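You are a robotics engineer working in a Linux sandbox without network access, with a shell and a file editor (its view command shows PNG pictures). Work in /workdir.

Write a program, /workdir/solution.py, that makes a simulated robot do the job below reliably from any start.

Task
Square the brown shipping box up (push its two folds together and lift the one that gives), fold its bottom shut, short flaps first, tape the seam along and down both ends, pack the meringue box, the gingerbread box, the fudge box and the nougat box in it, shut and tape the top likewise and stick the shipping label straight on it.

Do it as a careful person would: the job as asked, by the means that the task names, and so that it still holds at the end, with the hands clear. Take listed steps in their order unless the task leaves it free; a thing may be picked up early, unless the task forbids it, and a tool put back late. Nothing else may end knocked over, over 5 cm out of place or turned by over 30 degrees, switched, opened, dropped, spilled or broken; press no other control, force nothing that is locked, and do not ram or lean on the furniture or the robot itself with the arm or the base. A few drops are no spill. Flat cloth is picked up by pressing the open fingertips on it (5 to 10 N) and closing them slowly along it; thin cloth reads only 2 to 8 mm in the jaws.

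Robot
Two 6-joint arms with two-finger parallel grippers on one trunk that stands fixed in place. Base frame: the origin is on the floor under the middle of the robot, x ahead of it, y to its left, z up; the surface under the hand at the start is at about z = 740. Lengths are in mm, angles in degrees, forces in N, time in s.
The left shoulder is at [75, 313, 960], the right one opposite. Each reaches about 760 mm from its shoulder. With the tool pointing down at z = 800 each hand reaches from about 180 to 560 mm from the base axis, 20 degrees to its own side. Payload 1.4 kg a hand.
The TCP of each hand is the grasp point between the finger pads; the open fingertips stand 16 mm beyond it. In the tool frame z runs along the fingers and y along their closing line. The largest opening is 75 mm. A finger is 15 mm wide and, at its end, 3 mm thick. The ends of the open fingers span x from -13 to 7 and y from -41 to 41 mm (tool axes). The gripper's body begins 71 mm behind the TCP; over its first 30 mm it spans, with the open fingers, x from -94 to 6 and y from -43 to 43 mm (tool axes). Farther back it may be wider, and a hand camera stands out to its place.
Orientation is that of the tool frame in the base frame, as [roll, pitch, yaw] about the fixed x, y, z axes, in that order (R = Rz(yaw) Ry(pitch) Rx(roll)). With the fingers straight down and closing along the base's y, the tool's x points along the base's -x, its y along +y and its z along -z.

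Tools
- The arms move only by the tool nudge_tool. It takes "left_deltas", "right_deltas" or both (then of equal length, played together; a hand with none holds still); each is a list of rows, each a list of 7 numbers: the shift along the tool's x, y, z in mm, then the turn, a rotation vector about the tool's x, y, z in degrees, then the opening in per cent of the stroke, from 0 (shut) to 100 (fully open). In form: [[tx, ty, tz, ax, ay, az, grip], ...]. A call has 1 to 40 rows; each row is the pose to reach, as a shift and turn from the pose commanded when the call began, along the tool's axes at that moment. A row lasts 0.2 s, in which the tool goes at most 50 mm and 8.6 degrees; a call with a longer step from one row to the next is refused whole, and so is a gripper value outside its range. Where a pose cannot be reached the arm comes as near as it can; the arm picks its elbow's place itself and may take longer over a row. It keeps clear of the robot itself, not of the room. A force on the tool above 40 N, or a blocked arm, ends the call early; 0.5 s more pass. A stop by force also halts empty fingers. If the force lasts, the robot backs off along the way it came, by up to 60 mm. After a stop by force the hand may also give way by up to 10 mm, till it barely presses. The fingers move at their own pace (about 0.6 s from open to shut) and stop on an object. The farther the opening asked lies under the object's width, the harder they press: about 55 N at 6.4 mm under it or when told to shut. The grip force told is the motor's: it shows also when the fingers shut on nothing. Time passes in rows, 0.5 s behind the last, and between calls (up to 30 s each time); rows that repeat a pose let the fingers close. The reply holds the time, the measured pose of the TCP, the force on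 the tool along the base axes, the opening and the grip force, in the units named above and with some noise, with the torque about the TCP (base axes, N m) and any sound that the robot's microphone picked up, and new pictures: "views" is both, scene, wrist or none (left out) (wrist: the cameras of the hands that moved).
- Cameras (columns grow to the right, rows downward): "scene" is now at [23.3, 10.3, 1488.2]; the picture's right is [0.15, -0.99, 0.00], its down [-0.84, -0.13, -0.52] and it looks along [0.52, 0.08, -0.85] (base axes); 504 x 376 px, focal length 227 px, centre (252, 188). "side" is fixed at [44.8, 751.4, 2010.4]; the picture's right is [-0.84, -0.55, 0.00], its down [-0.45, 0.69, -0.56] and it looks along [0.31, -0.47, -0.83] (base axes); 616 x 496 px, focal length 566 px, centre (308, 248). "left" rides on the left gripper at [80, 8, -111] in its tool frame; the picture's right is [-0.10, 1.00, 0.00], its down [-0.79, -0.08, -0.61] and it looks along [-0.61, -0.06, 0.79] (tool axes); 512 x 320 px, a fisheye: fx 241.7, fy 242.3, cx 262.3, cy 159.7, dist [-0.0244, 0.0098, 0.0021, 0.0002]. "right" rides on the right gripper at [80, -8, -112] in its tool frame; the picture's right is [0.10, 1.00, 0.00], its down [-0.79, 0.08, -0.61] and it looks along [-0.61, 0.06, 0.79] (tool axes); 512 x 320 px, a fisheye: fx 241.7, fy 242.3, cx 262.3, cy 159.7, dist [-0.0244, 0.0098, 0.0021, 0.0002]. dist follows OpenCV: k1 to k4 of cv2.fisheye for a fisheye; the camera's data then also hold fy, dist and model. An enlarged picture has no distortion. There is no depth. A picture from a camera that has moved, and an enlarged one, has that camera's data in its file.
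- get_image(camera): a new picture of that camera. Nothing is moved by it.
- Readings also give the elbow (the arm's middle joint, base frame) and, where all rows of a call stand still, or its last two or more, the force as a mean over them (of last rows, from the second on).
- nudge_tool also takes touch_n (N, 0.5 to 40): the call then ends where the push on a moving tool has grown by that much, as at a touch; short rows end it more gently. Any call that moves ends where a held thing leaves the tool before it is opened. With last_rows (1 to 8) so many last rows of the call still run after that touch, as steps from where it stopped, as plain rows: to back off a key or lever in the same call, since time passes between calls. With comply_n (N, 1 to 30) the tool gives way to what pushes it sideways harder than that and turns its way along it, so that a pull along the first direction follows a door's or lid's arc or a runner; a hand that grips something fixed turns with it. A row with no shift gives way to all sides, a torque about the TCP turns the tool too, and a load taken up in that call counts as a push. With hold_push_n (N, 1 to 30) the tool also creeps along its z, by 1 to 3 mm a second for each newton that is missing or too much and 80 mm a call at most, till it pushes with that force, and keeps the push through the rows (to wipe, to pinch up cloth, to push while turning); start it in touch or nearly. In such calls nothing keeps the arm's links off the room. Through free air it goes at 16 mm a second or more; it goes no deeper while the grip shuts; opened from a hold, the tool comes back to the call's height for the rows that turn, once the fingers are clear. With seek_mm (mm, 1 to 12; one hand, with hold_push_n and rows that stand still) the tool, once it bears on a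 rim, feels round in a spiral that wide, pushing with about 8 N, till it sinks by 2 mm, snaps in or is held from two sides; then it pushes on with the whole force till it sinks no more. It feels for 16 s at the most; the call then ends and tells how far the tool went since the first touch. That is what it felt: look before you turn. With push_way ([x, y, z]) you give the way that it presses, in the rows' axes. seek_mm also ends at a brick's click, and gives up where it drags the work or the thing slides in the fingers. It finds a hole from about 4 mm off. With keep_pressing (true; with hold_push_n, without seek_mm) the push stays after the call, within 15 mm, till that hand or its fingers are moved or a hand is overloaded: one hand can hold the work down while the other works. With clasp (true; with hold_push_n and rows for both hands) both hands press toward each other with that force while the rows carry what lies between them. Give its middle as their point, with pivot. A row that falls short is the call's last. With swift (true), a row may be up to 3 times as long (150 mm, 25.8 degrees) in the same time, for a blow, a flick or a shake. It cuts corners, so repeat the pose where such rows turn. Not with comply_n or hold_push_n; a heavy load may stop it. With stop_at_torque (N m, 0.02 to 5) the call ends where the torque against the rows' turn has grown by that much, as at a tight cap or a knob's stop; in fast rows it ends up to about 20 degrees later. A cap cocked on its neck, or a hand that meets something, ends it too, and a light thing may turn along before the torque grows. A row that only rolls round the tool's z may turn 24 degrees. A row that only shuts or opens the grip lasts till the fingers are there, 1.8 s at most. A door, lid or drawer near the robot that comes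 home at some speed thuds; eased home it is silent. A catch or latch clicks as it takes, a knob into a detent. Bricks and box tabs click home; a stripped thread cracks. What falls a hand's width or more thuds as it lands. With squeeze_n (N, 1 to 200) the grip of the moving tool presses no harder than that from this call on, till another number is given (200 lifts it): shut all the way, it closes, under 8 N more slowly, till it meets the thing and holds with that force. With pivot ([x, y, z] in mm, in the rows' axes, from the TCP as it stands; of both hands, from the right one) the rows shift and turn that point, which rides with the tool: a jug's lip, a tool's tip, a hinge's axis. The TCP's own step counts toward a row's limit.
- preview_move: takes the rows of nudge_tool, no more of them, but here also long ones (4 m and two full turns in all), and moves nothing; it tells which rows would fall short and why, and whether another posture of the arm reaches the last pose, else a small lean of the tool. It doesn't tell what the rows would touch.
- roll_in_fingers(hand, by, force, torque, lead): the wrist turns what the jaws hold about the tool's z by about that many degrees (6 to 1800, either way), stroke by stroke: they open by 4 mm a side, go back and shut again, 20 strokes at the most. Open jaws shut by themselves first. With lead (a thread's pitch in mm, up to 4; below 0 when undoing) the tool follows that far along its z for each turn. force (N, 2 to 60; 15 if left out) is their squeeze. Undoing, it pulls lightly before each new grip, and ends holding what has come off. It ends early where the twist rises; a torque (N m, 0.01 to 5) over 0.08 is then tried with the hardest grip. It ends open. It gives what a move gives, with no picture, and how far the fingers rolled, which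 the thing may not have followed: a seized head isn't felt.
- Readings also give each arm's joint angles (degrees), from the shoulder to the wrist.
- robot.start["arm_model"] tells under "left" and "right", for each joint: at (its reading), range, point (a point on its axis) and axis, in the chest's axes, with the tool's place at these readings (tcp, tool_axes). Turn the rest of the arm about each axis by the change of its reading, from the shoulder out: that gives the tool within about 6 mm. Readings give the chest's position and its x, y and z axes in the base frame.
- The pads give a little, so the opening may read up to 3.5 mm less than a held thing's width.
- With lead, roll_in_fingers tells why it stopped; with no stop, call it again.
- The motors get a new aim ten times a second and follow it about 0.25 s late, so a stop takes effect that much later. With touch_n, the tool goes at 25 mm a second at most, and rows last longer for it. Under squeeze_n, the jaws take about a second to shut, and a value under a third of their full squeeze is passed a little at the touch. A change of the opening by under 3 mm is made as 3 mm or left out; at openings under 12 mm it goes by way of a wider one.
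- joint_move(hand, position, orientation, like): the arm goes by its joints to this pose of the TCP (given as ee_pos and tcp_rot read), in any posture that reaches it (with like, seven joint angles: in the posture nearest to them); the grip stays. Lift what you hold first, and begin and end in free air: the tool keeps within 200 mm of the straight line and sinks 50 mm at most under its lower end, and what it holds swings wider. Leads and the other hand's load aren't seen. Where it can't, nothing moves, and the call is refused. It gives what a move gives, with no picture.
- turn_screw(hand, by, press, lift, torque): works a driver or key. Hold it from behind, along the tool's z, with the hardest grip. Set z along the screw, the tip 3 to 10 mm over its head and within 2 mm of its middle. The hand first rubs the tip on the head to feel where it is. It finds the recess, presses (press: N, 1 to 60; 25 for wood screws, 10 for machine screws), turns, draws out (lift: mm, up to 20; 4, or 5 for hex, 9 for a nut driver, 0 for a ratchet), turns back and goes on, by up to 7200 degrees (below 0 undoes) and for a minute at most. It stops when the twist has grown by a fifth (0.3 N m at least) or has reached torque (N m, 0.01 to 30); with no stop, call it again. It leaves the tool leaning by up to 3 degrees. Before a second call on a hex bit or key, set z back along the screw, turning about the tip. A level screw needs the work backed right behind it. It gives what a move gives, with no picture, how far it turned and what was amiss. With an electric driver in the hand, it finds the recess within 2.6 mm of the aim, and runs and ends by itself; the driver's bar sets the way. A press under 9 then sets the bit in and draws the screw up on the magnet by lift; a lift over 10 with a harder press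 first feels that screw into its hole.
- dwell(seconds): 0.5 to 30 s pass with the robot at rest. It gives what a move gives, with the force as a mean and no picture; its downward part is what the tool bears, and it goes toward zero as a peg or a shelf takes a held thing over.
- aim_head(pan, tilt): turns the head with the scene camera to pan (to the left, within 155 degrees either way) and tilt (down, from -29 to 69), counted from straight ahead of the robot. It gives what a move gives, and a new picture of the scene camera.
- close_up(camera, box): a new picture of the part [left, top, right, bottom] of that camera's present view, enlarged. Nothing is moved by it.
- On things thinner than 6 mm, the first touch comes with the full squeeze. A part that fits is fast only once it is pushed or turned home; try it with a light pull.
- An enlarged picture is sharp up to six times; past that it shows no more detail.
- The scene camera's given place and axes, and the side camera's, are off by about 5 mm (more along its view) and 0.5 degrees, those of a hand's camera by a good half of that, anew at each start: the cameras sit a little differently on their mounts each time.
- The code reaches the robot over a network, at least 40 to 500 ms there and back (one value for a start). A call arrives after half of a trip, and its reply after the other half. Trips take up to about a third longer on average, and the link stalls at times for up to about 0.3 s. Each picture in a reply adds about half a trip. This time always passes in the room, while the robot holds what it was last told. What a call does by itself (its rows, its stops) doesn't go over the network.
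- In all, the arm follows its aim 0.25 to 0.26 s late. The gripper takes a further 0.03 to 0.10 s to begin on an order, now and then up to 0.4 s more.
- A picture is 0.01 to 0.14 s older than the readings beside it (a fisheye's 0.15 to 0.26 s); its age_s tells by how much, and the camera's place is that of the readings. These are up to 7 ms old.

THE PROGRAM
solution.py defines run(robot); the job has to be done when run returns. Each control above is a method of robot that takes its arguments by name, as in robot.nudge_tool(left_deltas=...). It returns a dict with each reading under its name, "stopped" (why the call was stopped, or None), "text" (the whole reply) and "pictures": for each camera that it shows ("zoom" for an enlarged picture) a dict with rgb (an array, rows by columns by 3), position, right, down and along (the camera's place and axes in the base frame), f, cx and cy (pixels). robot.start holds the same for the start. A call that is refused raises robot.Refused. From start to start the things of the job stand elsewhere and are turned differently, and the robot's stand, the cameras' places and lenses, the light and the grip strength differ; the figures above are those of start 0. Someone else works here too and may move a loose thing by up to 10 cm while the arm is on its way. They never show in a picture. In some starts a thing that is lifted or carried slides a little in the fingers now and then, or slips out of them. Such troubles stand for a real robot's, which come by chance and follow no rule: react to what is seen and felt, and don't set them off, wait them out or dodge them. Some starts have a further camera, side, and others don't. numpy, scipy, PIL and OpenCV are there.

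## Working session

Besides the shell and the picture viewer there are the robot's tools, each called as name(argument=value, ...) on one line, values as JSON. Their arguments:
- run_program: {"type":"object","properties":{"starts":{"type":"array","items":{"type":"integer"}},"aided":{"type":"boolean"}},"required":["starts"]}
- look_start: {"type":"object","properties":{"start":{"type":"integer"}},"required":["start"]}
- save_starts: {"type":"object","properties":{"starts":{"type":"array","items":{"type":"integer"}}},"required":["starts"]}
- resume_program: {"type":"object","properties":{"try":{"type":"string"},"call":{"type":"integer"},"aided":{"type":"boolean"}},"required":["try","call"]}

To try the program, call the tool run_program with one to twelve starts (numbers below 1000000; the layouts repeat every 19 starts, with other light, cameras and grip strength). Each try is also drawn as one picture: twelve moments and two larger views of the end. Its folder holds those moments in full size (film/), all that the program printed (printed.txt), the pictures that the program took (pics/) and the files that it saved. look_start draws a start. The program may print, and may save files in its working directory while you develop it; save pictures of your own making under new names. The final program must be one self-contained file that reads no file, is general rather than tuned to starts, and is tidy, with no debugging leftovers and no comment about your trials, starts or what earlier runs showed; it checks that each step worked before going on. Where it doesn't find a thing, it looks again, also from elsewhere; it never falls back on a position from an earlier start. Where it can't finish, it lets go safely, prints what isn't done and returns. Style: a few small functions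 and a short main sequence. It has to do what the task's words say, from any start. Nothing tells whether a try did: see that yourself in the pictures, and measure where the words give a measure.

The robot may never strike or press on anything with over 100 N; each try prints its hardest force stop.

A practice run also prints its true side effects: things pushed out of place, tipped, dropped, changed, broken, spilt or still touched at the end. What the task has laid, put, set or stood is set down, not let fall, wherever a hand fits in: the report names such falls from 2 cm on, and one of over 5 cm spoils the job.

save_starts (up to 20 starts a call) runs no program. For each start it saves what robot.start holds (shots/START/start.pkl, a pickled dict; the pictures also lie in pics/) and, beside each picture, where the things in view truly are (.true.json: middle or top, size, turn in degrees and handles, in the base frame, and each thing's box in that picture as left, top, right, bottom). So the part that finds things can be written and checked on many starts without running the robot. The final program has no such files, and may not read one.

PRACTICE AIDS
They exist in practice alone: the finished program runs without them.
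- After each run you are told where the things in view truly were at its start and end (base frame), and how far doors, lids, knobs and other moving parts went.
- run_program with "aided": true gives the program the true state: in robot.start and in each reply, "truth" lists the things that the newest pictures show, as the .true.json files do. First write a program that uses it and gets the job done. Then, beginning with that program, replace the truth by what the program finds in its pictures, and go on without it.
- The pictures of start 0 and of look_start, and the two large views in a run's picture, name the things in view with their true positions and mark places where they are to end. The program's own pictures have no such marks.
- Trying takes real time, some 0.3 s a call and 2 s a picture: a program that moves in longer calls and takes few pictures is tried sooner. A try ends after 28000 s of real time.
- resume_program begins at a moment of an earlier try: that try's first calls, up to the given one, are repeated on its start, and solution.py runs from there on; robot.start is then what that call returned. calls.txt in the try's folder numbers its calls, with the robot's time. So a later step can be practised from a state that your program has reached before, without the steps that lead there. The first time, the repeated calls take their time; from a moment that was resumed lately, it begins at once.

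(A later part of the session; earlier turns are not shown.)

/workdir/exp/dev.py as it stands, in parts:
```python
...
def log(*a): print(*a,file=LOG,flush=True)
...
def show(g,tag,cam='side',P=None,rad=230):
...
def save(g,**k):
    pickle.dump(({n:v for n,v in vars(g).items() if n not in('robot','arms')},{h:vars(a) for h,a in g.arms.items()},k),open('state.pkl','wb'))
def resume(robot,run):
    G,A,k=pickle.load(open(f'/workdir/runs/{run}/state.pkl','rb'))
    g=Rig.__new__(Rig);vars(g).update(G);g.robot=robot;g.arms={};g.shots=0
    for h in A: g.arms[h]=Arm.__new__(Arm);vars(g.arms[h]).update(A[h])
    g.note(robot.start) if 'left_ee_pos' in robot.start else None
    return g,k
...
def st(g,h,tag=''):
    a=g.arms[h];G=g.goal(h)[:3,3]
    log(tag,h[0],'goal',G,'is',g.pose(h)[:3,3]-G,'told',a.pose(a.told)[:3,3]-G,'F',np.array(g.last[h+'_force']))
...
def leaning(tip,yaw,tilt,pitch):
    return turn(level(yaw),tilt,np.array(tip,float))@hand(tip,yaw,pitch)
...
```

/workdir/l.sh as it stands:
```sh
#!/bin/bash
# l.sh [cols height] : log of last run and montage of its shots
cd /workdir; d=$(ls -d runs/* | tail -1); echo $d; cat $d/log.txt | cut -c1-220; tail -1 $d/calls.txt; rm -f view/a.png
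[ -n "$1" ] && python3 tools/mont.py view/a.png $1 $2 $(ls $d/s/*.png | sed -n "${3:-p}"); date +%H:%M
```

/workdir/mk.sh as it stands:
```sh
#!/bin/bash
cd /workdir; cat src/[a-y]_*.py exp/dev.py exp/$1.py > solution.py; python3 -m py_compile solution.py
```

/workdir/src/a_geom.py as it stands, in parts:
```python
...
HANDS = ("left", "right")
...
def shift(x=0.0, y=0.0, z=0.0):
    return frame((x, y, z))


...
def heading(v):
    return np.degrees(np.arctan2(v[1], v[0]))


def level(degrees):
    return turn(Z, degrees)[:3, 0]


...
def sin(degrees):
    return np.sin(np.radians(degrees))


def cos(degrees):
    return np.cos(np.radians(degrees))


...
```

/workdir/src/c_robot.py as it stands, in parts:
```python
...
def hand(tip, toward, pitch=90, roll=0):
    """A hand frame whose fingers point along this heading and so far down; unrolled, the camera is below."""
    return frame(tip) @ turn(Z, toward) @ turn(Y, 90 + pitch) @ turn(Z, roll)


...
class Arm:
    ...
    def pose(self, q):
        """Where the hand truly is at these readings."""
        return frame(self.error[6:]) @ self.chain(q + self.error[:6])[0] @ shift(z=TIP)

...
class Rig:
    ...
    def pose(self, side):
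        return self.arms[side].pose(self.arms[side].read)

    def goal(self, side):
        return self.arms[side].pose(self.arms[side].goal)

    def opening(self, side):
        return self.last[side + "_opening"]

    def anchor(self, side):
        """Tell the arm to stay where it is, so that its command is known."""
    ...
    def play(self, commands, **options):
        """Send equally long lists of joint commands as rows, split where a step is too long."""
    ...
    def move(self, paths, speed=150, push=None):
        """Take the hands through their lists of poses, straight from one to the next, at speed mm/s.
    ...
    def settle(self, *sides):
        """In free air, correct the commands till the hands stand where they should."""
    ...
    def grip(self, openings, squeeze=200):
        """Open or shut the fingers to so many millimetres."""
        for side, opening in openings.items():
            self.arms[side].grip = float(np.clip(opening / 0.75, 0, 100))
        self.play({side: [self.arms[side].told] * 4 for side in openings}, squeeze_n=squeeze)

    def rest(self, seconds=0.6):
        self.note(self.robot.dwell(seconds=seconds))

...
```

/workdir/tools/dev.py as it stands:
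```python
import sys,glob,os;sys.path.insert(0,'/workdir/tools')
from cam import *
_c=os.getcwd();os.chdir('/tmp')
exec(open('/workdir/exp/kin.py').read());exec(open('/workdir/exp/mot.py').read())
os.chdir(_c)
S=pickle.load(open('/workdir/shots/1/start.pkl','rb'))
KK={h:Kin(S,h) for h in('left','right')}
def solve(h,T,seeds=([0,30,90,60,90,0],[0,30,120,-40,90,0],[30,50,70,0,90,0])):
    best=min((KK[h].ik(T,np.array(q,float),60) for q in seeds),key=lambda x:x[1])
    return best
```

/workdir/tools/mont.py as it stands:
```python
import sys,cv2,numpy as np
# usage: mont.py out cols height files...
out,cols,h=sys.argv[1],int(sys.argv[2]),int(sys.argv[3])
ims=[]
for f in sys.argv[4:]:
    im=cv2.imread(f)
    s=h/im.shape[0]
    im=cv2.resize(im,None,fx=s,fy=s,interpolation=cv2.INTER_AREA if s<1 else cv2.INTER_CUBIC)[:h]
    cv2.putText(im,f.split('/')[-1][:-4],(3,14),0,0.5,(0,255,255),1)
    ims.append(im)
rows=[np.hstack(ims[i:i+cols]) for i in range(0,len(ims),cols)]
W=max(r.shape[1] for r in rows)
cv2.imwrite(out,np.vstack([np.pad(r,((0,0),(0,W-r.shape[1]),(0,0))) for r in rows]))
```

```bash
cd /workdir && ./l.sh 4 300
```

```text
runs/028_start1
UNREACH right 34 [34.1 61.7 34.6 81.5 92.4 31.6]
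down | bw=178 lw=2 rw=2 | in [433.0, 180.0, 824.0] -90.0 | tips [396.3 129.9 750.7] [434.5 -16.1 749.6]
 l goal [396.3 131.1 753. ] is [-0.  -1.2 -2.3] told [ -7.4   3.6 -16.4] F [-2.8  1.2  5.5]
  op 0.0 39.6 [('left wall', 2.0)]
 l goal [396.3 127.1 750. ] is [0.9 2.4 1.2] told [  4.2  -1.6 -11.2] F [-8.2  5.6  5. ]
 l goal [396.3 123.1 750. ] is [-0.1  5.8  1.2] told [ -2.6   1.5 -10.3] F [-7.   5.   4.4]
 l goal [396.3 119.1 750. ] is [-0.5  9.3  1.4] told [ -3.2   1.8 -10.2] F [-7.5  6.9  4.5]
 l goal [396.3 115.1 750. ] is [-0.4 12.9  1.2] told [ -3.2   1.9 -10.3] F [-8.6  7.9  5.5]
 l goal [396.3 111.1 750. ] is [-0.7 14.8  1.8] told [ -3.2   1.9 -10.4] F [-7.3  7.3  5.5]
in | bw=178 lw=2 rw=2 | in [433.0, 179.0, 824.0] -90.0 | tips [395.6 125.9 751.8] [434.8 -16.4 749.3]
 l goal [396.3 111.1 750. ] is [-0.7 14.8  1.8] told [ -3.2   1.9 -10.4] F [-7.3  7.3  5.5]
  op 0.0 39.5 [('left wall', 2.0)]
UNREACH right 13 [32.5 69.3 23.  86.  92.3 29.9]
UNREACH right 48 [31.9 64.2 25.5 86.  92.3 29.4]
UNREACH right 49 [31.3 60.  27.3 86.  92.3 28.9]
spread | bw=178 lw=2 rw=2 | in [433.0, 179.0, 823.0] -90.0 | tips [396.5 128.6 751.9] [452.6 -32.3 908.5]
 l goal [396.3 125.9 744. ] is [0.2 2.7 7.9] told [ 2.2  3.1 -0.9] F [ 0.4 -0.5 -0.2]
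  op 14.0 0.1 [('left wall', 2.0)]
th6 | bw=178 lw=2 rw=2 | in [433.0, 179.0, 823.0] -90.0 | tips [395.9 130.  753.2] [452.3 -32.2 909. ]
 l goal [396.3 126.8 755.1] is [-0.4  3.2 -2. ] told [6.2 1.2 5.7] F [-4.7  0.9 -2.3]
  op 14.0 0.1 [('left wall', 2.0)]
th10 | bw=178 lw=2 rw=2 | in [433.0, 179.0, 823.0] -90.0 | tips [393.1 131.3 756.2] [452.7 -32.9 909. ]
 l goal [396.3 128.3 766.2] is [ -3.2   3.  -10. ] told [5.9 1.2 5.7] F [ 0.5 -1.6 -4.3]
  op 14.0 0.0 [('left wall', 2.0)]
th15 | bw=178 lw=2 rw=2 | in [433.0, 179.0, 823.0] -90.0 | tips [392.9 133.9 770.4] [452.4 -33.1 909. ]
 l goal [396.3 131.4 779.8] is [-3.4  2.6 -9.4] told [5.6 1.1 5.8] F [-0.1 -1.3 -4.3]
  op 14.0 0.1 [('left wall', 2.0)]
th22 | bw=178 lw=2 rw=2 | in [433.0, 179.0, 823.0] -90.0 | tips [393.4 139.9 789.1] [452.4 -33.1 909. ]
 l goal [396.3 137.6 798.4] is [-2.8  2.3 -9.2] told [5.1 0.9 5.9] F [-1.1 -2.  -4. ]
  op 14.0 0.0 [('left wall', 2.0)]
th30 | bw=178 lw=2 rw=2 | in [433.0, 179.0, 823.0] -90.0 | tips [393.8 149.2 808.7] [452.4 -33.1 909. ]
 l goal [396.3 147.3 818.4] is [-2.5  1.9 -9.7] told [4.5 0.4 6. ] F [-0.3 -2.1 -4.4]
  op 14.0 0.0 [('left wall', 2.0)]
shut | bw=178 lw=2 rw=2 | in [433.0, 179.0, 823.0] -90.0 | tips [394.3 149.4 810.9] [452.2 -33.2 909.4]
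 l goal [396.3 147.3 818.4] is [-2.1  2.  -7.6] told [4.5 0.4 6. ] F [-0.4 -1.2 -3.7]
  op 0.0 39.9 [('left wall', 2.0)]
off | bw=178 lw=2 rw=2 | in [433.0, 179.0, 823.0] -90.0 | tips [399.8 147.1 871.2] [452.2 -33.2 909.4]
 l goal [396.3 147.3 878.4] is [ 3.5 -0.2 -7.2] told [3.4 0.8 6.3] F [-0.4 -1.2 -4.1]
  op 0.0 40.1 [('left wall', 2.0)]
108 185.2 s dwell
08:09
```

View /workdir/view/a.png

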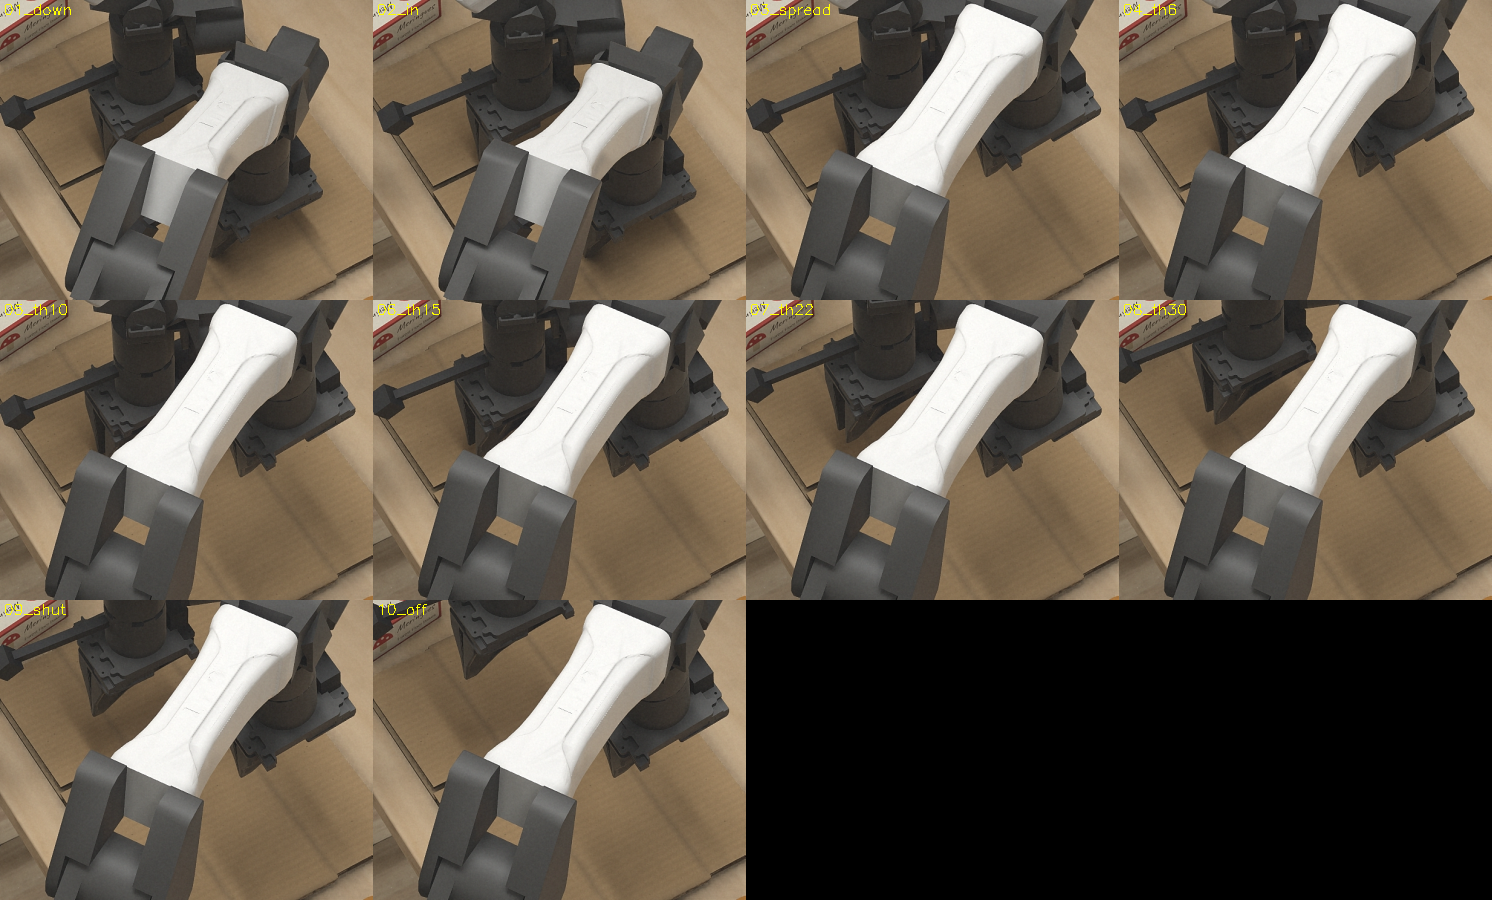

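```bash
cd /workdir && cat > exp/e14.py <<'EOF'
def run(robot):
    g,k=resume(robot,'017_start1');B=k['box'];c=B[:3,3];yaw=heading(B[:3,0])+90
    f,l=level(yaw),level(yaw+90)
    P=lambda a,b,z:np.r_[(c+a*f+b*l)[:2],z]
    H=lambda a,b,z:hand(P(a,b,z),yaw,88)
    R=lambda z:hand(P(-20,-150,z),yaw+20,75)
    g.grip({'left':0,'right':0})
    g.move({'left':H(-68,37,860),'right':R(860)})
    g.move({'left':H(-68,37,770),'right':R(770)},speed=80);g.settle(*HANDS)
    def S(tag,cam='scene'):
        t=show(g,tag,cam,P=g.pose('left')[:3,3],rad=70);st(g,'left');log('  op',g.opening('left'),g.last['left_gripper_force'],[(k,v['now']) for k,v in t.items() if 'now' in v and k=='left wall'])
    def W(tag):
        r=robot.close_up(camera='left',box=[190,90,350,190]);g.shots+=1;cv2.imwrite('s/%02d_%s.png'%(g.shots,tag),r['pictures']['zoom']['rgb'][:,:,::-1])
    g.move({'left':H(-68,37,753),'right':R(753)},speed=30)
    g.move({'left':H(-68,37,753),'right':R(753)},push={'left':-1*Z,'right':-8*Z});S('down');W('w')
    for b in range(31,-20,-4):
        g.move({'left':H(-68,b,751)},speed=20);st(g,'left');now=(g.pose('left')[:3,3]-c)@l
        if g.pose('left')[2,3]<747 or now<20: break
    S('in');W('w');b=now
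    g.move({'left':H(-68,b,744),'right':R(760)},push={'left':-2*Z,'right':0*Z});g.move({'right':shift(y=-100)@R(900)})
    g.move({'left':H(-68,b,744)},push={'left':0*Z})
    g.grip({'left':14});S('spread');W('w')
    if g.opening('left')<12:
      for th in(6,10,15,22,30):
        g.move({'left':H(-68,b+160*(1-cos(th)),744+160*(sin(th)-sin(2)))},speed=30);S('th%d'%th)
      g.grip({'left':0});S('shut')
      g.move({'left':shift(z=60)@g.goal('left')});S('off')
    g.rest();save(g,box=B)
EOF
./mk.sh e14
```

```text
(no output)
```

resume_program(try="017_start1", call=72, aided=true)

```text
start 1: the program ran to its end; ended at 209 s after 50 calls; force stops 0; side effects: none; picture: runs/029_start1/film.png
truly, at the start (base frame, mm): meringue box middle [409.0, 337.0, 761.0], turned -169.0 degrees; brown shipping box inside top [433.0, 180.0, 823.0], turned -90.0 degrees; gingerbread box middle [401.0, 509.0, 757.0], turned -46.0 degrees; fudge box middle [491.0, -370.0, 755.0], turned 93.0 degrees; nougat box middle [379.0, -408.0, 754.0], turned 130.0 degrees; shipping label middle [583.0, 400.0, 815.0], turned -90.0 degrees; short toadstool stem middle [448.0, -570.0, 777.0], turned -90.0 degrees; tall toadstool stem middle [498.0, -620.0, 788.0], turned -90.0 degrees; chocolate fir middle [548.0, -570.0, 795.0], turned -90.0 degrees; red tape gun middle [486.0, -204.0, 769.0], turned -2.0 degrees; short toadstool stem middle [448.0, -670.0, 777.0], turned -90.0 degrees; chocolate fir middle [548.0, -620.0, 795.0], turned -90.0 degrees; cake pillar middle [598.0, -570.0, 801.0], turned -90.0 degrees; drying block middle [523.0, -645.0, 754.0], turned -90.0 degrees; chocolate fir middle [548.0, -670.0, 795.0], turned -90.0 degrees; cake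 pillar middle [598.0, -620.0, 801.0], turned -90.0 degrees
truly, at the end (base frame, mm): brown shipping box middle [488.0, 193.0, 806.0], turned -88.0 degrees; meringue box middle [409.0, 337.0, 761.0], turned -169.0 degrees; brown shipping box inside top [432.0, 171.0, 876.0], turned -88.0 degrees; gingerbread box middle [401.0, 509.0, 757.0], turned -46.0 degrees; fudge box middle [491.0, -370.0, 755.0], turned 93.0 degrees; nougat box middle [379.0, -408.0, 754.0], turned 130.0 degrees; shipping label middle [583.0, 400.0, 815.0], turned -90.0 degrees; brown shipping box left bottom flap middle [392.0, 226.0, 856.0], turned to -10.0 degrees (shut 90.0, open 0.0); brown shipping box front bottom flap middle [398.0, 194.0, 792.0], turned to 0.5 degrees (shut 90.0, open 0.0); brown shipping box left wall middle [479.0, 223.0, 863.0], turned to 33.4 degrees (shut 90.0, open 0.0); brown shipping box back bottom flap middle [389.0, 38.0, 851.0], turned to -11.4 degrees (shut 90.0, open 0.0); brown shipping box back wall middle [479.0, 40.0, 857.0], turned to 146.6 degrees (shut 90.0, open 0.0); red tape gun middle [486.0, -204.0, 769.0], turned -2.0 degrees; brown shipping box right bottom flap middle [402.0, 11.0, 786.0], turned to 0.2 degrees (shut 90.0, open 0.0); brown shipping box left top flap middle [565.0, 223.0, 877.0], turned to 0.0 degrees (shut 90.0, open 0.0); brown shipping box right wall middle [488.0, 10.0, 800.0], turned to 33.4 degrees (shut 90.0, open 0.0)
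truly, parts that move: brown shipping box left bottom flap turns from 90 (shut) to 0 (open) degrees: 0 at the start, -10 to 0.4 on the way, -10 at the end; brown shipping box right wall turns from 90 (shut) to 0 (open) degrees: 2 at the start, 2 to 33.4 on the way, 33.4 at the end; brown shipping box front bottom flap turns from 90 (shut) to 0 (open) degrees: 0 at the start, 0 to 0.5 on the way, 0.5 at the end; brown shipping box back wall turns from 90 (shut) to 0 (open) degrees: 178 at the start, 146.6 to 178 on the way, 146.6 at the end; brown shipping box right bottom flap turns from 90 (shut) to 0 (open) degrees: -0 at the start, -0 to 0.2 on the way, 0.2 at the end; brown shipping box back bottom flap turns from 90 (shut) to 0 (open) degrees: 0 at the start, -11.4 to 0.4 on the way, -11.4 at the end; brown shipping box left wall turns from 90 (shut) to 0 (open) degrees: 2 at the start, 2 to 33.4 on the way, 33.4 at the end; brown shipping box right top flap turns from 90 (shut) to 0 (open) degrees: -0 at the start, -0 to -0 on the way, -0 at the end
```

```bash
cd /workdir && ./l.sh 4 300
```

```text
runs/029_start1
down | bw=178 lw=2 rw=2 | in [434.0, 177.0, 827.0] -90.0 | tips [396.5 133.2 752.7] [439.5 -57.9 745.8]
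 l goal [396.3 132.1 753. ] is [ 0.2  1.2 -0.3] told [ -7.4   2.6 -13.7] F [ 1.8 -1.4  7.5]
  op 0.0 39.4 [('left wall', 2.0)]
 l goal [396.3 126.1 751. ] is [-0.4  4.   2.5] told [ 0.9 -5.2 -8.2] F [-6.2  5.5  4.7]
 l goal [396.3 122.1 751. ] is [-1.4  8.1  2. ] told [-4.6 -2.3 -7.5] F [-7.9  7.4  3.8]
 l goal [396.3 118.1 751. ] is [-1.7  9.7  2. ] told [-4.6 -2.  -7.5] F [-7.3  7.3  4.1]
 l goal [396.3 114.1 751. ] is [-1.4 10.9  2.3] told [-4.5 -1.7 -7.6] F [-7.8  5.6  3.2]
 l goal [396.3 110.1 751. ] is [-3.8 11.2  0.2] told [-4.4 -1.4 -7.7] F [-7.1  8.1  3.9]
 l goal [396.3 106.1 751. ] is [-3.7 14.9  0.1] told [-4.3 -1.1 -7.8] F [-7.4  7.8  3.1]
 l goal [396.2 102.1 751. ] is [-3.8 18.7  0.4] told [-4.2 -0.8 -7.9] F [-7.7  8.9  4.3]
 l goal [396.2  98.1 751. ] is [-3.2 22.6  0.1] told [-4.1 -0.5 -8. ] F [-8.5  9.8  3.4]
 l goal [396.2  94.1 751. ] is [-3.5 26.2  0.4] told [-4.  -0.2 -8.1] F [-7.1 10.6  4. ]
 l goal [396.2  90.1 751. ] is [-3.1 30.   0.7] told [-3.9  0.1 -8.1] F [-8.1 10.9  3.6]
STOP None ['left hand out of reach, approached as far as the arm can: row 1 (row 1: the arm would meet the other arm; short by 3.0 mm and 0.0 degrees)']
 l goal [392.6 120.5 751.2] is [0.3 1.8 0.8] told [0. 0. 0.] F [-0.3  1.1 -0.4]
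STOP None ['left hand out of reach, approached as far as the arm can: row 8 (row 8: the arm would meet the other arm; short by 6.0 mm and 1.0 degrees)']
 l goal [392.8 120.1 751.7] is [-0.1  2.7  0.3] told [0. 0. 0.] F [-0.7  1.4 -0.2]
STOP None ['left hand out of reach, approached as far as the arm can: row 7 (row 7: the arm would meet the other arm; short by 5.0 mm and 1.0 degrees)']
 l goal [393.1 120.2 751.9] is [-0.4  2.2  0.3] told [0. 0. 0.] F [-1.3  0.4 -0.1]
in | bw=178 lw=2 rw=2 | in [433.0, 177.0, 827.0] -90.0 | tips [392.6 122.4 752.2] [439.4 -58.3 746.1]
 l goal [393.1 120.2 751.9] is [-0.4  2.2  0.3] told [0. 0. 0.] F [-1.3  0.4 -0.1]
  op 0.0 38.2 [('left wall', 2.0)]
spread | bw=178 lw=2 rw=2 | in [433.0, 179.0, 823.0] -90.0 | tips [390.9 125.2 744.1] [ 441.6 -155.4  894. ]
 l goal [396.3 122.4 744. ] is [-5.4  2.9  0.1] told [ 0.7 -0.7  2.7] F [ 3.1 -2.6 -0.7]
  op 0.0 0.0 [('left wall', 2.0)]
th6 | bw=177 lw=3 rw=3 | in [433.0, 179.0, 823.0] -90.0 | tips [390.2 125.6 748.3] [ 441.7 -155.4  894.4]
 l goal [396.3 123.3 755.1] is [-6.1  2.4 -6.9] told [ 4.6 -2.5  9.3] F [-0.8  0.2 -4. ]
  op 0.0 0.1 [('left wall', 3.4)]
th10 | bw=173 lw=7 rw=7 | in [432.0, 178.0, 825.0] -90.0 | tips [390.1 126.4 759. ] [ 441.8 -155.3  895.1]
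 l goal [396.3 124.8 766.2] is [-6.2  1.6 -7.2] told [ 4.3 -2.3  9.4] F [ 0.3 -0.8 -5. ]
  op 0.0 0.0 [('left wall', 6.9)]
th15 | bbf=-2 bw=170 lbf=-2 lw=10 rw=10 | in [430.0, 175.0, 830.0] -90.0 | tips [389.  127.1 772.4] [ 442.  -156.   895.1]
 l goal [396.3 127.8 779.8] is [-7.2 -0.8 -7.4] told [ 4.  -2.2  9.4] F [-0.4 -1.8 -5.8]
  op 0.0 0.1 [('left wall', 10.5)]
th22 | bbf=-4 bw=165 lbf=-4 lw=15 rw=15 | in [428.0, 176.0, 838.0] -90.0 | tips [388.2 133.1 791.5] [ 442.  -156.   895.1]
 l goal [396.3 134.  798.4] is [-8.1 -0.9 -6.9] told [ 3.6 -2.   9.5] F [ 0.5 -2.7 -4.6]
  op 0.0 0.1 [('left wall', 15.2)]
th30 | bbf=-6 bw=160 lbf=-5 lw=20 rw=20 | in [428.0, 182.0, 845.0] -89.0 | tips [388.  142.6 810. ] [ 442.5 -155.9  895.6]
 l goal [396.3 143.8 818.4] is [-8.4 -1.2 -8.4] told [ 3.2 -1.7  9.5] F [-0.7 -1.  -5.6]
  op 0.0 0.0 [('left wall', 20.5)]
shut | bbf=-6 bw=159 lbf=-5 lw=21 rw=21 | in [428.0, 182.0, 845.0] -89.0 | tips [388.4 143.2 811.5] [ 442.6 -155.8  896.3]
 l goal [396.3 143.8 818.4] is [-7.9 -0.6 -7. ] told [ 3.2 -1.7  9.5] F [ 0.5 -1.1 -0.2]
  op 0.0 0.0 [('left wall', 20.9)]
off | bbf=-10 bw=150 lbf=-8 lw=30 rw=30 | in [430.0, 174.0, 885.0] -88.0 | tips [394.1 141.6 870.9] [ 443.1 -155.7  896.8]
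 l goal [396.3 143.8 878.4] is [-2.3 -2.2 -7.5] told [ 1.6 -1.1  9.7] F [ 0.3 -1.  -5.1]
  op 1.1 0.0 [('left wall', 29.8)]
122 208.7 s dwell
08:11
```

View /workdir/view/a.png

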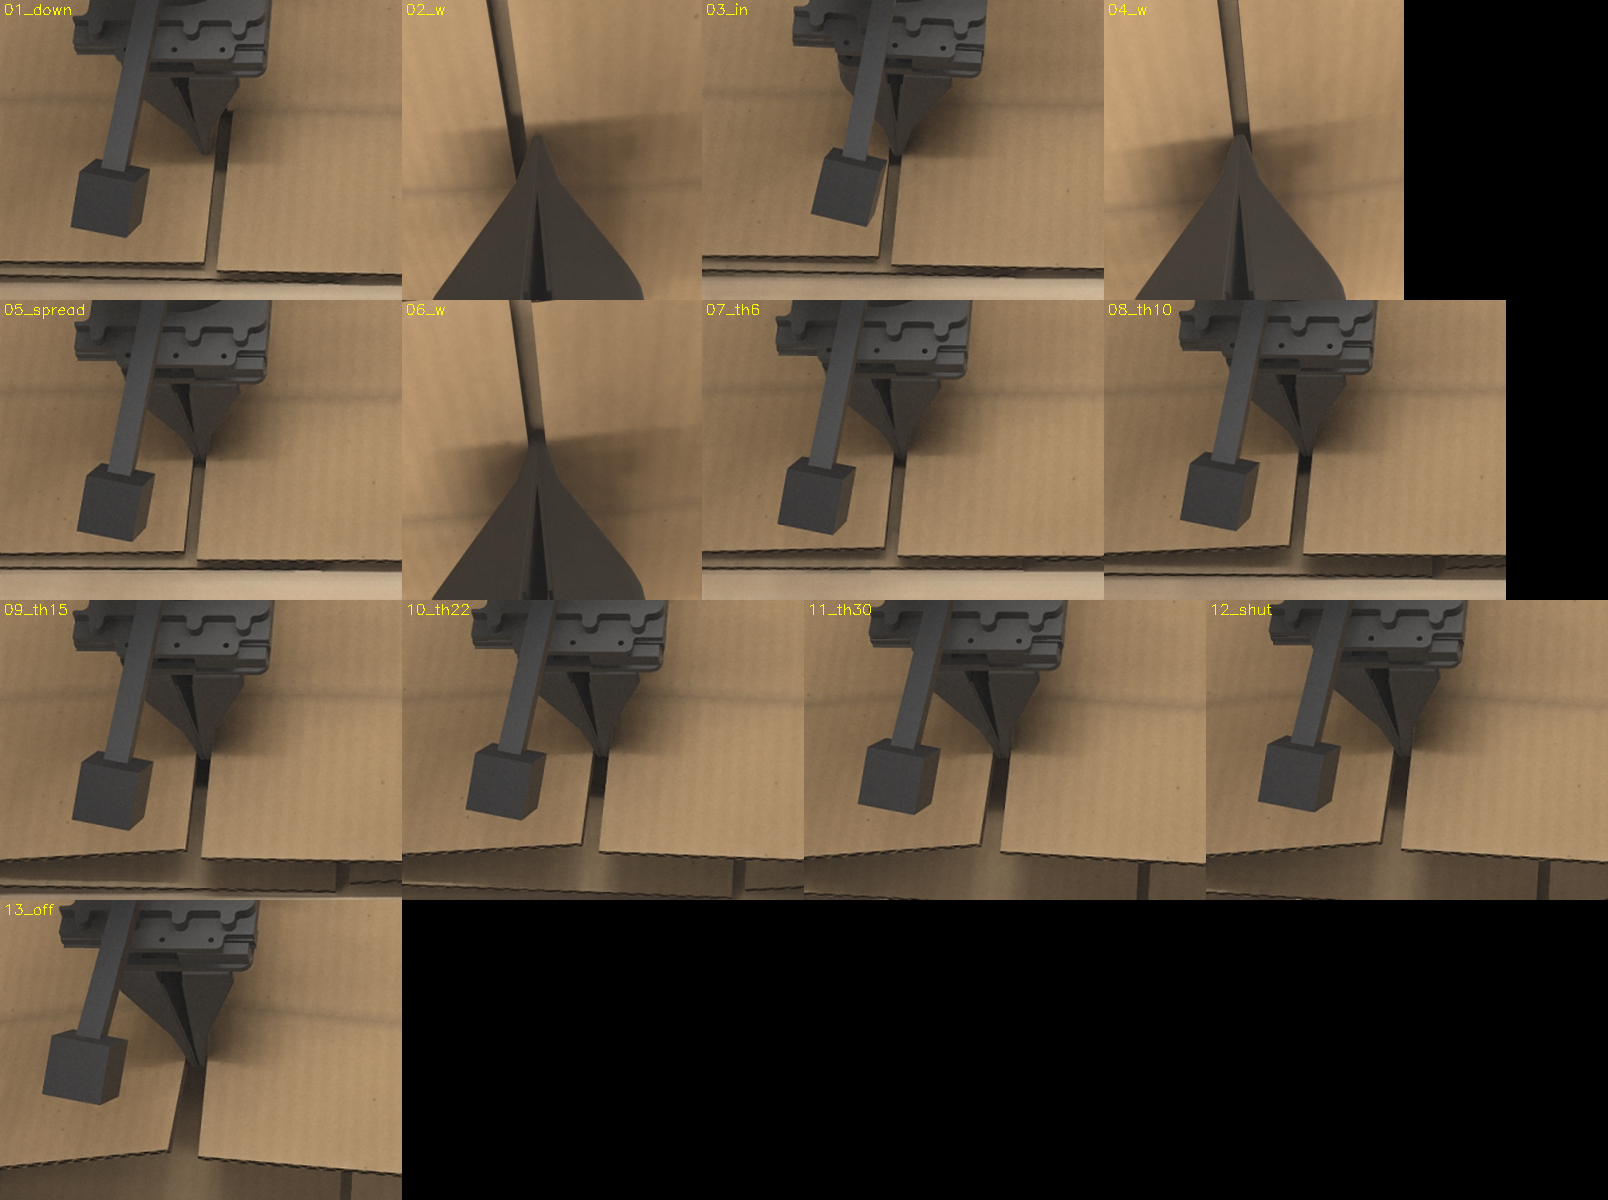

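```bash
cd /workdir
cat > exp/e15.py <<'EOF'
def run(robot):
    g,k=resume(robot,'029_start1');B=k['box'];c=B[:3,3];yaw=heading(B[:3,0])+90
    f,l=level(yaw),level(yaw+90)
    P=lambda a,b,z:np.r_[(c+a*f+b*l)[:2],z]
    H=lambda a,b,z:hand(P(a,b,z),yaw,88)
    def S(tag,cam='scene'):
        t=show(g,tag,cam,P=c+Z*50,rad=170);log('  op',g.opening('left'),g.last['left_gripper_force'],[(k,v['now']) for k,v in t.items() if 'now' in v and k=='left wall'])
    S('start');g.rest(5);S('wait')
    g.move({'left':H(-68,48,825)},speed=40);S('low')
    g.grip({'left':4});S('4');g.grip({'left':0});S('0')
    g.move({'left':H(-68,48,900)},speed=40);S('up');g.rest(5);S('wait')
    g.rest();save(g,box=B)
EOF
./mk.sh e15
```

```text
(no output)
```

resume_program(try="029_start1", call=122, aided=true)

```text
start 1: the program ran to its end; ended at 235 s after 14 calls; force stops 0; side effects: none; picture: runs/030_start1/film.png
truly, at the start (base frame, mm): meringue box middle [409.0, 337.0, 761.0], turned -169.0 degrees; brown shipping box inside top [433.0, 180.0, 823.0], turned -90.0 degrees; gingerbread box middle [401.0, 509.0, 757.0], turned -46.0 degrees; fudge box middle [491.0, -370.0, 755.0], turned 93.0 degrees; nougat box middle [379.0, -408.0, 754.0], turned 130.0 degrees; shipping label middle [583.0, 400.0, 815.0], turned -90.0 degrees; short toadstool stem middle [448.0, -570.0, 777.0], turned -90.0 degrees; tall toadstool stem middle [498.0, -620.0, 788.0], turned -90.0 degrees; chocolate fir middle [548.0, -570.0, 795.0], turned -90.0 degrees; red tape gun middle [486.0, -204.0, 769.0], turned -2.0 degrees; short toadstool stem middle [448.0, -670.0, 777.0], turned -90.0 degrees; chocolate fir middle [548.0, -620.0, 795.0], turned -90.0 degrees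; cake pillar middle [598.0, -570.0, 801.0], turned -90.0 degrees; drying block middle [523.0, -645.0, 754.0], turned -90.0 degrees; chocolate fir middle [548.0, -670.0, 795.0], turned -90.0 degrees; cake pillar middle [598.0, -620.0, 801.0], turned -90.0 degrees
truly, at the end (base frame, mm): brown shipping box middle [489.0, 197.0, 742.0], turned -90.0 degrees; meringue box middle [409.0, 337.0, 761.0], turned -170.0 degrees; brown shipping box inside top [444.0, 197.0, 823.0], turned -90.0 degrees; gingerbread box middle [401.0, 509.0, 757.0], turned -46.0 degrees; fudge box middle [491.0, -370.0, 755.0], turned 93.0 degrees; nougat box middle [379.0, -408.0, 754.0], turned 130.0 degrees; shipping label middle [583.0, 400.0, 815.0], turned -90.0 degrees; red tape gun middle [486.0, -204.0, 769.0], turned -2.0 degrees; brown shipping box front bottom flap middle [397.0, 197.0, 742.0], turned to 0.3 degrees (shut 90.0, open 0.0); brown shipping box left bottom flap middle [401.0, 227.0, 751.0], turned to 0.1 degrees (shut 90.0, open 0.0); brown shipping box back bottom flap middle [399.0, 37.0, 755.0], turned to 0.4 degrees (shut 90.0, open 0.0); brown shipping box left wall middle [488.0, 228.0, 751.0], turned to 3.6 degrees (shut 90.0, open 0.0); brown shipping box back wall middle [490.0, 38.0, 756.0], turned to 176.4 degrees (shut 90.0, open 0.0); brown shipping box right bottom flap middle [403.0, 7.0, 747.0], turned to -0.0 degrees (shut 90.0, open 0.0); brown shipping box right wall middle [490.0, 7.0, 747.0], turned to 3.6 degrees (shut 90.0, open 0.0); brown shipping box left top flap middle [576.0, 228.0, 751.0], turned to -0.1 degrees (shut 90.0, open 0.0)
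truly, parts that move: brown shipping box left bottom flap turns from 90 (shut) to 0 (open) degrees: 0 at the start, -10.2 to 0.4 on the way, 0.1 at the end; brown shipping box right wall turns from 90 (shut) to 0 (open) degrees: 2 at the start, 2 to 33.7 on the way, 3.6 at the end; brown shipping box front bottom flap turns from 90 (shut) to 0 (open) degrees: 0 at the start, 0 to 0.5 on the way, 0.3 at the end; brown shipping box back wall turns from 90 (shut) to 0 (open) degrees: 178 at the start, 146.3 to 178 on the way, 176.4 at the end; brown shipping box right bottom flap turns from 90 (shut) to 0 (open) degrees: -0 at the start, -0 to 0.2 on the way, -0 at the end; brown shipping box back bottom flap turns from 90 (shut) to 0 (open) degrees: 0 at the start, -11.6 to 0.4 on the way, 0.4 at the end; brown shipping box left wall turns from 90 (shut) to 0 (open) degrees: 2 at the start, 2 to 33.7 on the way, 3.6 at the end; brown shipping box right top flap turns from 90 (shut) to 0 (open) degrees: -0 at the start, -0 to -0 on the way, -0 at the end
```

```bash
cd /workdir && ./l.sh 4 300
```

```text
runs/030_start1
start | bbf=-12 bw=146 lbf=-10 lw=34 rw=34 | in [432.0, 171.0, 876.0] -88.0 | tips [390.  143.3 872. ] [ 443.1 -155.7  896.8]
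  op 1.4 0.0 [('left wall', 33.7)]
wait | bw=176 lw=4 rw=4 | in [444.0, 197.0, 823.0] -90.0 | tips [390.7 143.1 873. ] [ 443.2 -155.7  897.5]
  op 0.0 40.3 [('left wall', 3.6)]
low | bw=176 lw=4 rw=4 | in [444.0, 197.0, 823.0] -90.0 | tips [394.7 139.3 828.3] [ 443.2 -155.7  897.5]
  op 0.0 40.6 [('left wall', 3.6)]
4 | bw=176 lw=4 rw=4 | in [444.0, 197.0, 823.0] -90.0 | tips [395.  139.1 826.8] [ 443.6 -155.2  898. ]
  op 3.9 0.0 [('left wall', 3.6)]
0 | bw=176 lw=4 rw=4 | in [444.0, 197.0, 823.0] -90.0 | tips [394.4 139.4 824.9] [ 443.1 -155.4  898. ]
  op 0.0 39.8 [('left wall', 3.6)]
up | bw=176 lw=4 rw=4 | in [444.0, 197.0, 823.0] -90.0 | tips [392.6 140.9 894.1] [ 443.2 -155.3  898.7]
  op 0.0 40.2 [('left wall', 3.6)]
wait | bw=176 lw=4 rw=4 | in [444.0, 197.0, 823.0] -90.0 | tips [392.  141.2 895.7] [ 443.5 -156.   898.7]
  op 0.0 39.6 [('left wall', 3.6)]
136 234.6 s dwell
08:15
```

```bash
cd /workdir && cat > exp/e14.py <<'EOF'
def run(robot):
    g,k=resume(robot,'017_start1');B=k['box'];c=B[:3,3];yaw=heading(B[:3,0])+90
    f,l=level(yaw),level(yaw+90)
    P=lambda a,b,z:np.r_[(c+a*f+b*l)[:2],z]
    H=lambda a,b,z:hand(P(a,b,z),yaw,88)
    R=lambda b,z:leaning(P(-30,-b,z),yaw,3,85)
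    g.grip({'left':0,'right':0})
    g.move({'left':H(-68,37,860),'right':R(200,860)})
    g.move({'left':H(-68,37,770),'right':R(200,770)},speed=80);g.settle(*HANDS)
    def S(tag,cam='scene'):
        t=show(g,tag,cam,P=c+Z*50,rad=170);log('  op',g.opening('left'),g.last['left_gripper_force'],[(k,v['now']) for k,v in t.items() if 'now' in v and k=='left wall'])
    g.move({'left':H(-68,37,753),'right':R(198,740)},speed=30)
    g.move({'left':H(-68,37,753),'right':R(194,740)},push={'left':-1*Z,'right':-3*Z});S('down')
    for b in range(27,-40,-8):
        g.move({'left':H(-68,b,751)},speed=30);st(g,'left');st(g,'right');now=(g.pose('left')[:3,3]-c)@l
        if g.pose('left')[2,3]<748 or now-b>24: break
    b=now+3
    g.move({'left':H(-68,b,744)},push={'left':-2*Z});st(g,'left');S('in')
    g.move({'left':H(-68,b,744),'right':R(200,745)},push={'left':0*Z,'right':0*Z})
    g.grip({'left':14});S('spread')
    for th in(15,30,38):
        g.move({'left':H(-68,b+120*(1-cos(th)),750+160*(sin(th)-sin(2)))},speed=60);S('th%d'%th)
    g.rest(1);S('rest')
    g.move({'left':H(-68,b+1,762)},speed=60);S('low')
    g.grip({'left':0});S('0');g.rest(2);S('0rest')
    if g.last['left_gripper_force']<5: g.grip({'left':0},squeeze=10);g.rest(1);S('sq10')
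    if g.last['left_gripper_force']<5: g.grip({'left':4});g.grip({'left':0});g.rest(1);S('4-0')
    if g.last['left_gripper_force']<5: g.anchor('left');g.rest(1);S('anchor')
    if g.last['left_gripper_force']>5:
        g.move({'left':shift(z=60)@g.goal('left')});S('off')
    g.rest();save(g,box=B)
EOF
./mk.sh e14
```

```text
(no output)
```

resume_program(try="017_start1", call=72, aided=true)

```text
start 1: the program ran to its end; ended at 216 s after 43 calls; force stops 0; side effects: order left bottom is still touched; order back bottom is still touched; picture: runs/031_start1/film.png
truly, at the start (base frame, mm): meringue box middle [409.0, 337.0, 761.0], turned -169.0 degrees; brown shipping box inside top [433.0, 180.0, 823.0], turned -90.0 degrees; gingerbread box middle [401.0, 509.0, 757.0], turned -46.0 degrees; fudge box middle [491.0, -370.0, 755.0], turned 93.0 degrees; nougat box middle [379.0, -408.0, 754.0], turned 130.0 degrees; shipping label middle [583.0, 400.0, 815.0], turned -90.0 degrees; short toadstool stem middle [448.0, -570.0, 777.0], turned -90.0 degrees; tall toadstool stem middle [498.0, -620.0, 788.0], turned -90.0 degrees; chocolate fir middle [548.0, -570.0, 795.0], turned -90.0 degrees; red tape gun middle [486.0, -204.0, 769.0], turned -2.0 degrees; short toadstool stem middle [448.0, -670.0, 777.0], turned -90.0 degrees; chocolate fir middle [548.0, -620.0, 795.0], turned -90.0 degrees; cake pillar middle [598.0, -570.0, 801.0], turned -90.0 degrees; drying block middle [523.0, -645.0, 754.0], turned -90.0 degrees; chocolate fir middle [548.0, -670.0, 795.0], turned -90.0 degrees; cake pillar middle [598.0, -620.0, 801.0], turned -90.0 degrees
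truly, at the end (base frame, mm): brown shipping box middle [477.0, 177.0, 742.0], turned -89.0 degrees; meringue box middle [409.0, 337.0, 761.0], turned -169.0 degrees; brown shipping box inside top [432.0, 176.0, 824.0], turned -89.0 degrees; gingerbread box middle [401.0, 509.0, 757.0], turned -46.0 degrees; fudge box middle [491.0, -370.0, 755.0], turned 93.0 degrees; shipping label middle [583.0, 400.0, 815.0], turned -90.0 degrees; brown shipping box front bottom flap middle [386.0, 176.0, 743.0], turned to 1.3 degrees (shut 90.0, open 0.0); brown shipping box left bottom flap middle [389.0, 207.0, 757.0], turned to -2.6 degrees (shut 90.0, open 0.0); brown shipping box right bottom flap middle [392.0, -14.0, 752.0], turned to 1.3 degrees (shut 90.0, open 0.0); brown shipping box left wall middle [477.0, 208.0, 755.0], turned to 6.8 degrees (shut 90.0, open 0.0); brown shipping box back bottom flap middle [387.0, 17.0, 765.0], turned to -1.7 degrees (shut 90.0, open 0.0); red tape gun middle [486.0, -204.0, 769.0], turned -2.0 degrees; brown shipping box back wall middle [479.0, 18.0, 765.0], turned to 173.2 degrees (shut 90.0, open 0.0); brown shipping box front top flap middle [568.0, 178.0, 742.0], turned to 0.0 degrees (shut 90.0, open 0.0); brown shipping box back top flap middle [570.0, 19.0, 765.0], turned to 0.0 degrees (shut 90.0, open 0.0); brown shipping box left top flap middle [564.0, 209.0, 755.0], turned to 0.0 degrees (shut 90.0, open 0.0)
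truly, parts that move: brown shipping box left bottom flap turns from 90 (shut) to 0 (open) degrees: 0 at the start, -5.6 to 0.4 on the way, -2.6 at the end; brown shipping box front bottom flap turns from 90 (shut) to 0 (open) degrees: 0 at the start, 0 to 2.1 on the way, 1.3 at the end; brown shipping box left wall turns from 90 (shut) to 0 (open) degrees: 2 at the start, 2 to 25.6 on the way, 6.8 at the end; brown shipping box right wall turns from 90 (shut) to 0 (open) degrees: 2 at the start, 2 to 25.6 on the way, 6.8 at the end; brown shipping box right bottom flap turns from 90 (shut) to 0 (open) degrees: -0 at the start, -0.1 to 1.8 on the way, 1.3 at the end; brown shipping box back bottom flap turns from 90 (shut) to 0 (open) degrees: 0 at the start, -6.9 to 0.5 on the way, -1.7 at the end; brown shipping box back wall turns from 90 (shut) to 0 (open) degrees: 178 at the start, 154.4 to 178 on the way, 173.2 at the end; brown shipping box right top flap turns from 90 (shut) to 0 (open) degrees: -0 at the start, -0 to -0 on the way, -0 at the end
```

```bash
cd /workdir && ./l.sh 4 300
```

```text
runs/031_start1
down | bw=178 lw=2 rw=2 | in [433.0, 180.0, 823.0] -90.0 | tips [396.  133.4 750.9] [ 434.5 -101.8  737.3]
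  op 0.0 38.9 [('left wall', 2.0)]
 l goal [396.3 122.1 751. ] is [-2.   8.5  0.1] told [-4.1  2.2 -8.7] F [-6.2  6.3  4.3]
 r goal [434. -99. 740.] is [-0.3 -2.3 -2.6] told [ -5.6   0.9 -12. ] F [-6.6 -3.9  1.4]
 l goal [396.3 114.1 751. ] is [-2.2 10.3  0.5] told [-4.1  2.3 -8.8] F [-8.8  6.2  3.5]
 r goal [434. -99. 740.] is [-0.3 -2.3 -2.6] told [ -5.6   0.9 -12. ] F [-6.7 -4.6  2.5]
 l goal [396.3 106.1 751. ] is [-2.3 12.7  0.2] told [-4.1  2.4 -8.9] F [-7.5  6.6  2.8]
 r goal [434. -99. 740.] is [-0.3 -2.3 -2.6] told [ -5.6   0.9 -12. ] F [-6.6 -4.5  2.5]
 l goal [396.2  98.1 751. ] is [-3.7 18.5 -1. ] told [-4.1  2.5 -9.1] F [-8.5  8.9  3. ]
 r goal [434. -99. 740.] is [ 0.4 -3.  -3.1] told [ -5.6   0.9 -12. ] F [-6.5 -4.1  2.9]
 l goal [396.2  90.1 751. ] is [-5.1 24.3 -0.6] told [-4.1  2.6 -9.2] F [-7.9 10.4  3.4]
 r goal [434. -99. 740.] is [ 0.9 -4.2 -3.3] told [ -5.6   0.9 -12. ] F [-5.2 -5.3  2.5]
 l goal [396.3 117.4 744. ] is [-4.2  2.1 -0.2] told [-2.   4.9 -5.8] F [ 7.1 -4.2  1.7]
in | bw=178 lw=2 rw=2 | in [430.0, 174.0, 823.0] -89.0 | tips [392.1 119.5 743.8] [ 434.9 -103.2  736.7]
  op 0.0 38.6 [('left wall', 2.0)]
spread | bw=178 lw=2 rw=2 | in [431.0, 173.0, 823.0] -89.0 | tips [391.9 119.6 743.9] [ 430.9 -106.8  737.5]
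  op 0.0 0.1 [('left wall', 2.0)]
th15 | bbf=-2 bw=169 lbf=-2 lw=11 rw=11 | in [427.0, 171.0, 831.0] -89.0 | tips [389.6 123.6 774.4] [ 431.3 -106.7  738.3]
  op 0.0 0.2 [('left wall', 11.0)]
th30 | bbf=-5 bw=159 lbf=-4 lw=21 rw=21 | in [425.0, 175.0, 846.0] -89.0 | tips [388.2 136.6 811.9] [ 430.8 -106.8  738.3]
  op 0.0 0.1 [('left wall', 21.1)]
th38 | bbf=-6 bw=157 lbf=-5 lw=23 rw=23 | in [426.0, 180.0, 860.0] -89.0 | tips [389.9 143.7 831.4] [ 431.2 -107.5  738.3]
  op 0.0 0.1 [('left wall', 23.4)]
rest | bbf=-7 bw=154 lbf=-6 lw=26 rw=26 | in [426.0, 179.0, 856.0] -89.0 | tips [389.  144.1 832.7] [ 431.2 -107.5  738.3]
  op 0.3 0.0 [('left wall', 25.6)]
low | bbf=-3 bw=172 fbf=2 lbf=-3 lw=8 rbf=2 rw=8 | in [429.0, 177.0, 826.0] -89.0 | tips [391.2 124.7 762.3] [ 431.  -107.6  738.7]
  op 0.0 0.0 [('left wall', 8.0)]
0 | bbf=-3 bw=172 fbf=2 lbf=-3 lw=8 rbf=1 rw=8 | in [430.0, 177.0, 824.0] -89.0 | tips [391.8 122.8 760.4] [ 431.3 -107.5  739.4]
  op 0.0 0.1 [('left wall', 7.8)]
0rest | bbf=-3 bw=172 fbf=2 lbf=-3 lw=8 rbf=1 rw=8 | in [430.0, 177.0, 824.0] -89.0 | tips [391.9 122.6 759.7] [ 431.2 -107.2  739.5]
  op 0.0 0.1 [('left wall', 7.7)]
sq10 | bbf=-3 bw=172 fbf=2 lbf=-3 lw=8 rbf=1 rw=8 | in [430.0, 177.0, 824.0] -89.0 | tips [392.3 122.5 759.7] [ 430.9 -108.2  739.1]
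  op 0.0 0.0 [('left wall', 7.5)]
4-0 | bbf=-2 bw=173 fbf=1 lbf=-3 lw=7 rbf=1 rw=7 | in [432.0, 177.0, 824.0] -89.0 | tips [392.4 121.6 758.1] [ 431.2 -108.1  740.6]
  op 0.0 0.0 [('left wall', 6.8)]
anchor | bbf=-2 bw=173 fbf=1 lbf=-3 lw=7 rbf=1 rw=7 | in [432.0, 176.0, 824.0] -89.0 | tips [393.1 122.1 758.8] [ 431.2 -108.1  740.6]
  op 0.0 0.0 [('left wall', 6.8)]
115 215.4 s dwell
08:19
```

```bash
cd /workdir && cat > exp/e15.py <<'EOF'
def run(robot):
    g,k=resume(robot,'031_start1');B=k['box'];c=B[:3,3];yaw=heading(B[:3,0])+90
    f,l=level(yaw),level(yaw+90)
    P=lambda a,b,z:np.r_[(c+a*f+b*l)[:2],z]
    def S(tag,cam='scene'):
        t=show(g,tag,cam,P=c+Z*50,rad=170);log('  op',g.opening('left'),g.last['left_gripper_force'],[(k,v['now']) for k,v in t.items() if 'now' in v and k=='left wall'])
    g.grip({'left':14},squeeze=1);log(g.last['text']);g.rest(1);S('sq1')
    g.grip({'left':0},squeeze=1);log(g.last['text']);g.rest(1);S('sq1_0')
    g.arms['left'].grip=0;g.play({'left':[g.arms['left'].told]},squeeze_n=1);log(g.last['text']);S('one')
    g.move({'left':shift(z=25)@g.goal('left')},speed=40);S('up');g.rest(3);S('rest')
    g.move({'left':shift(z=25)@g.goal('left')},speed=40);S('up');g.rest(3);S('rest')
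    g.rest();save(g,box=B)
EOF
./mk.sh e15
```

```text
(no output)
```

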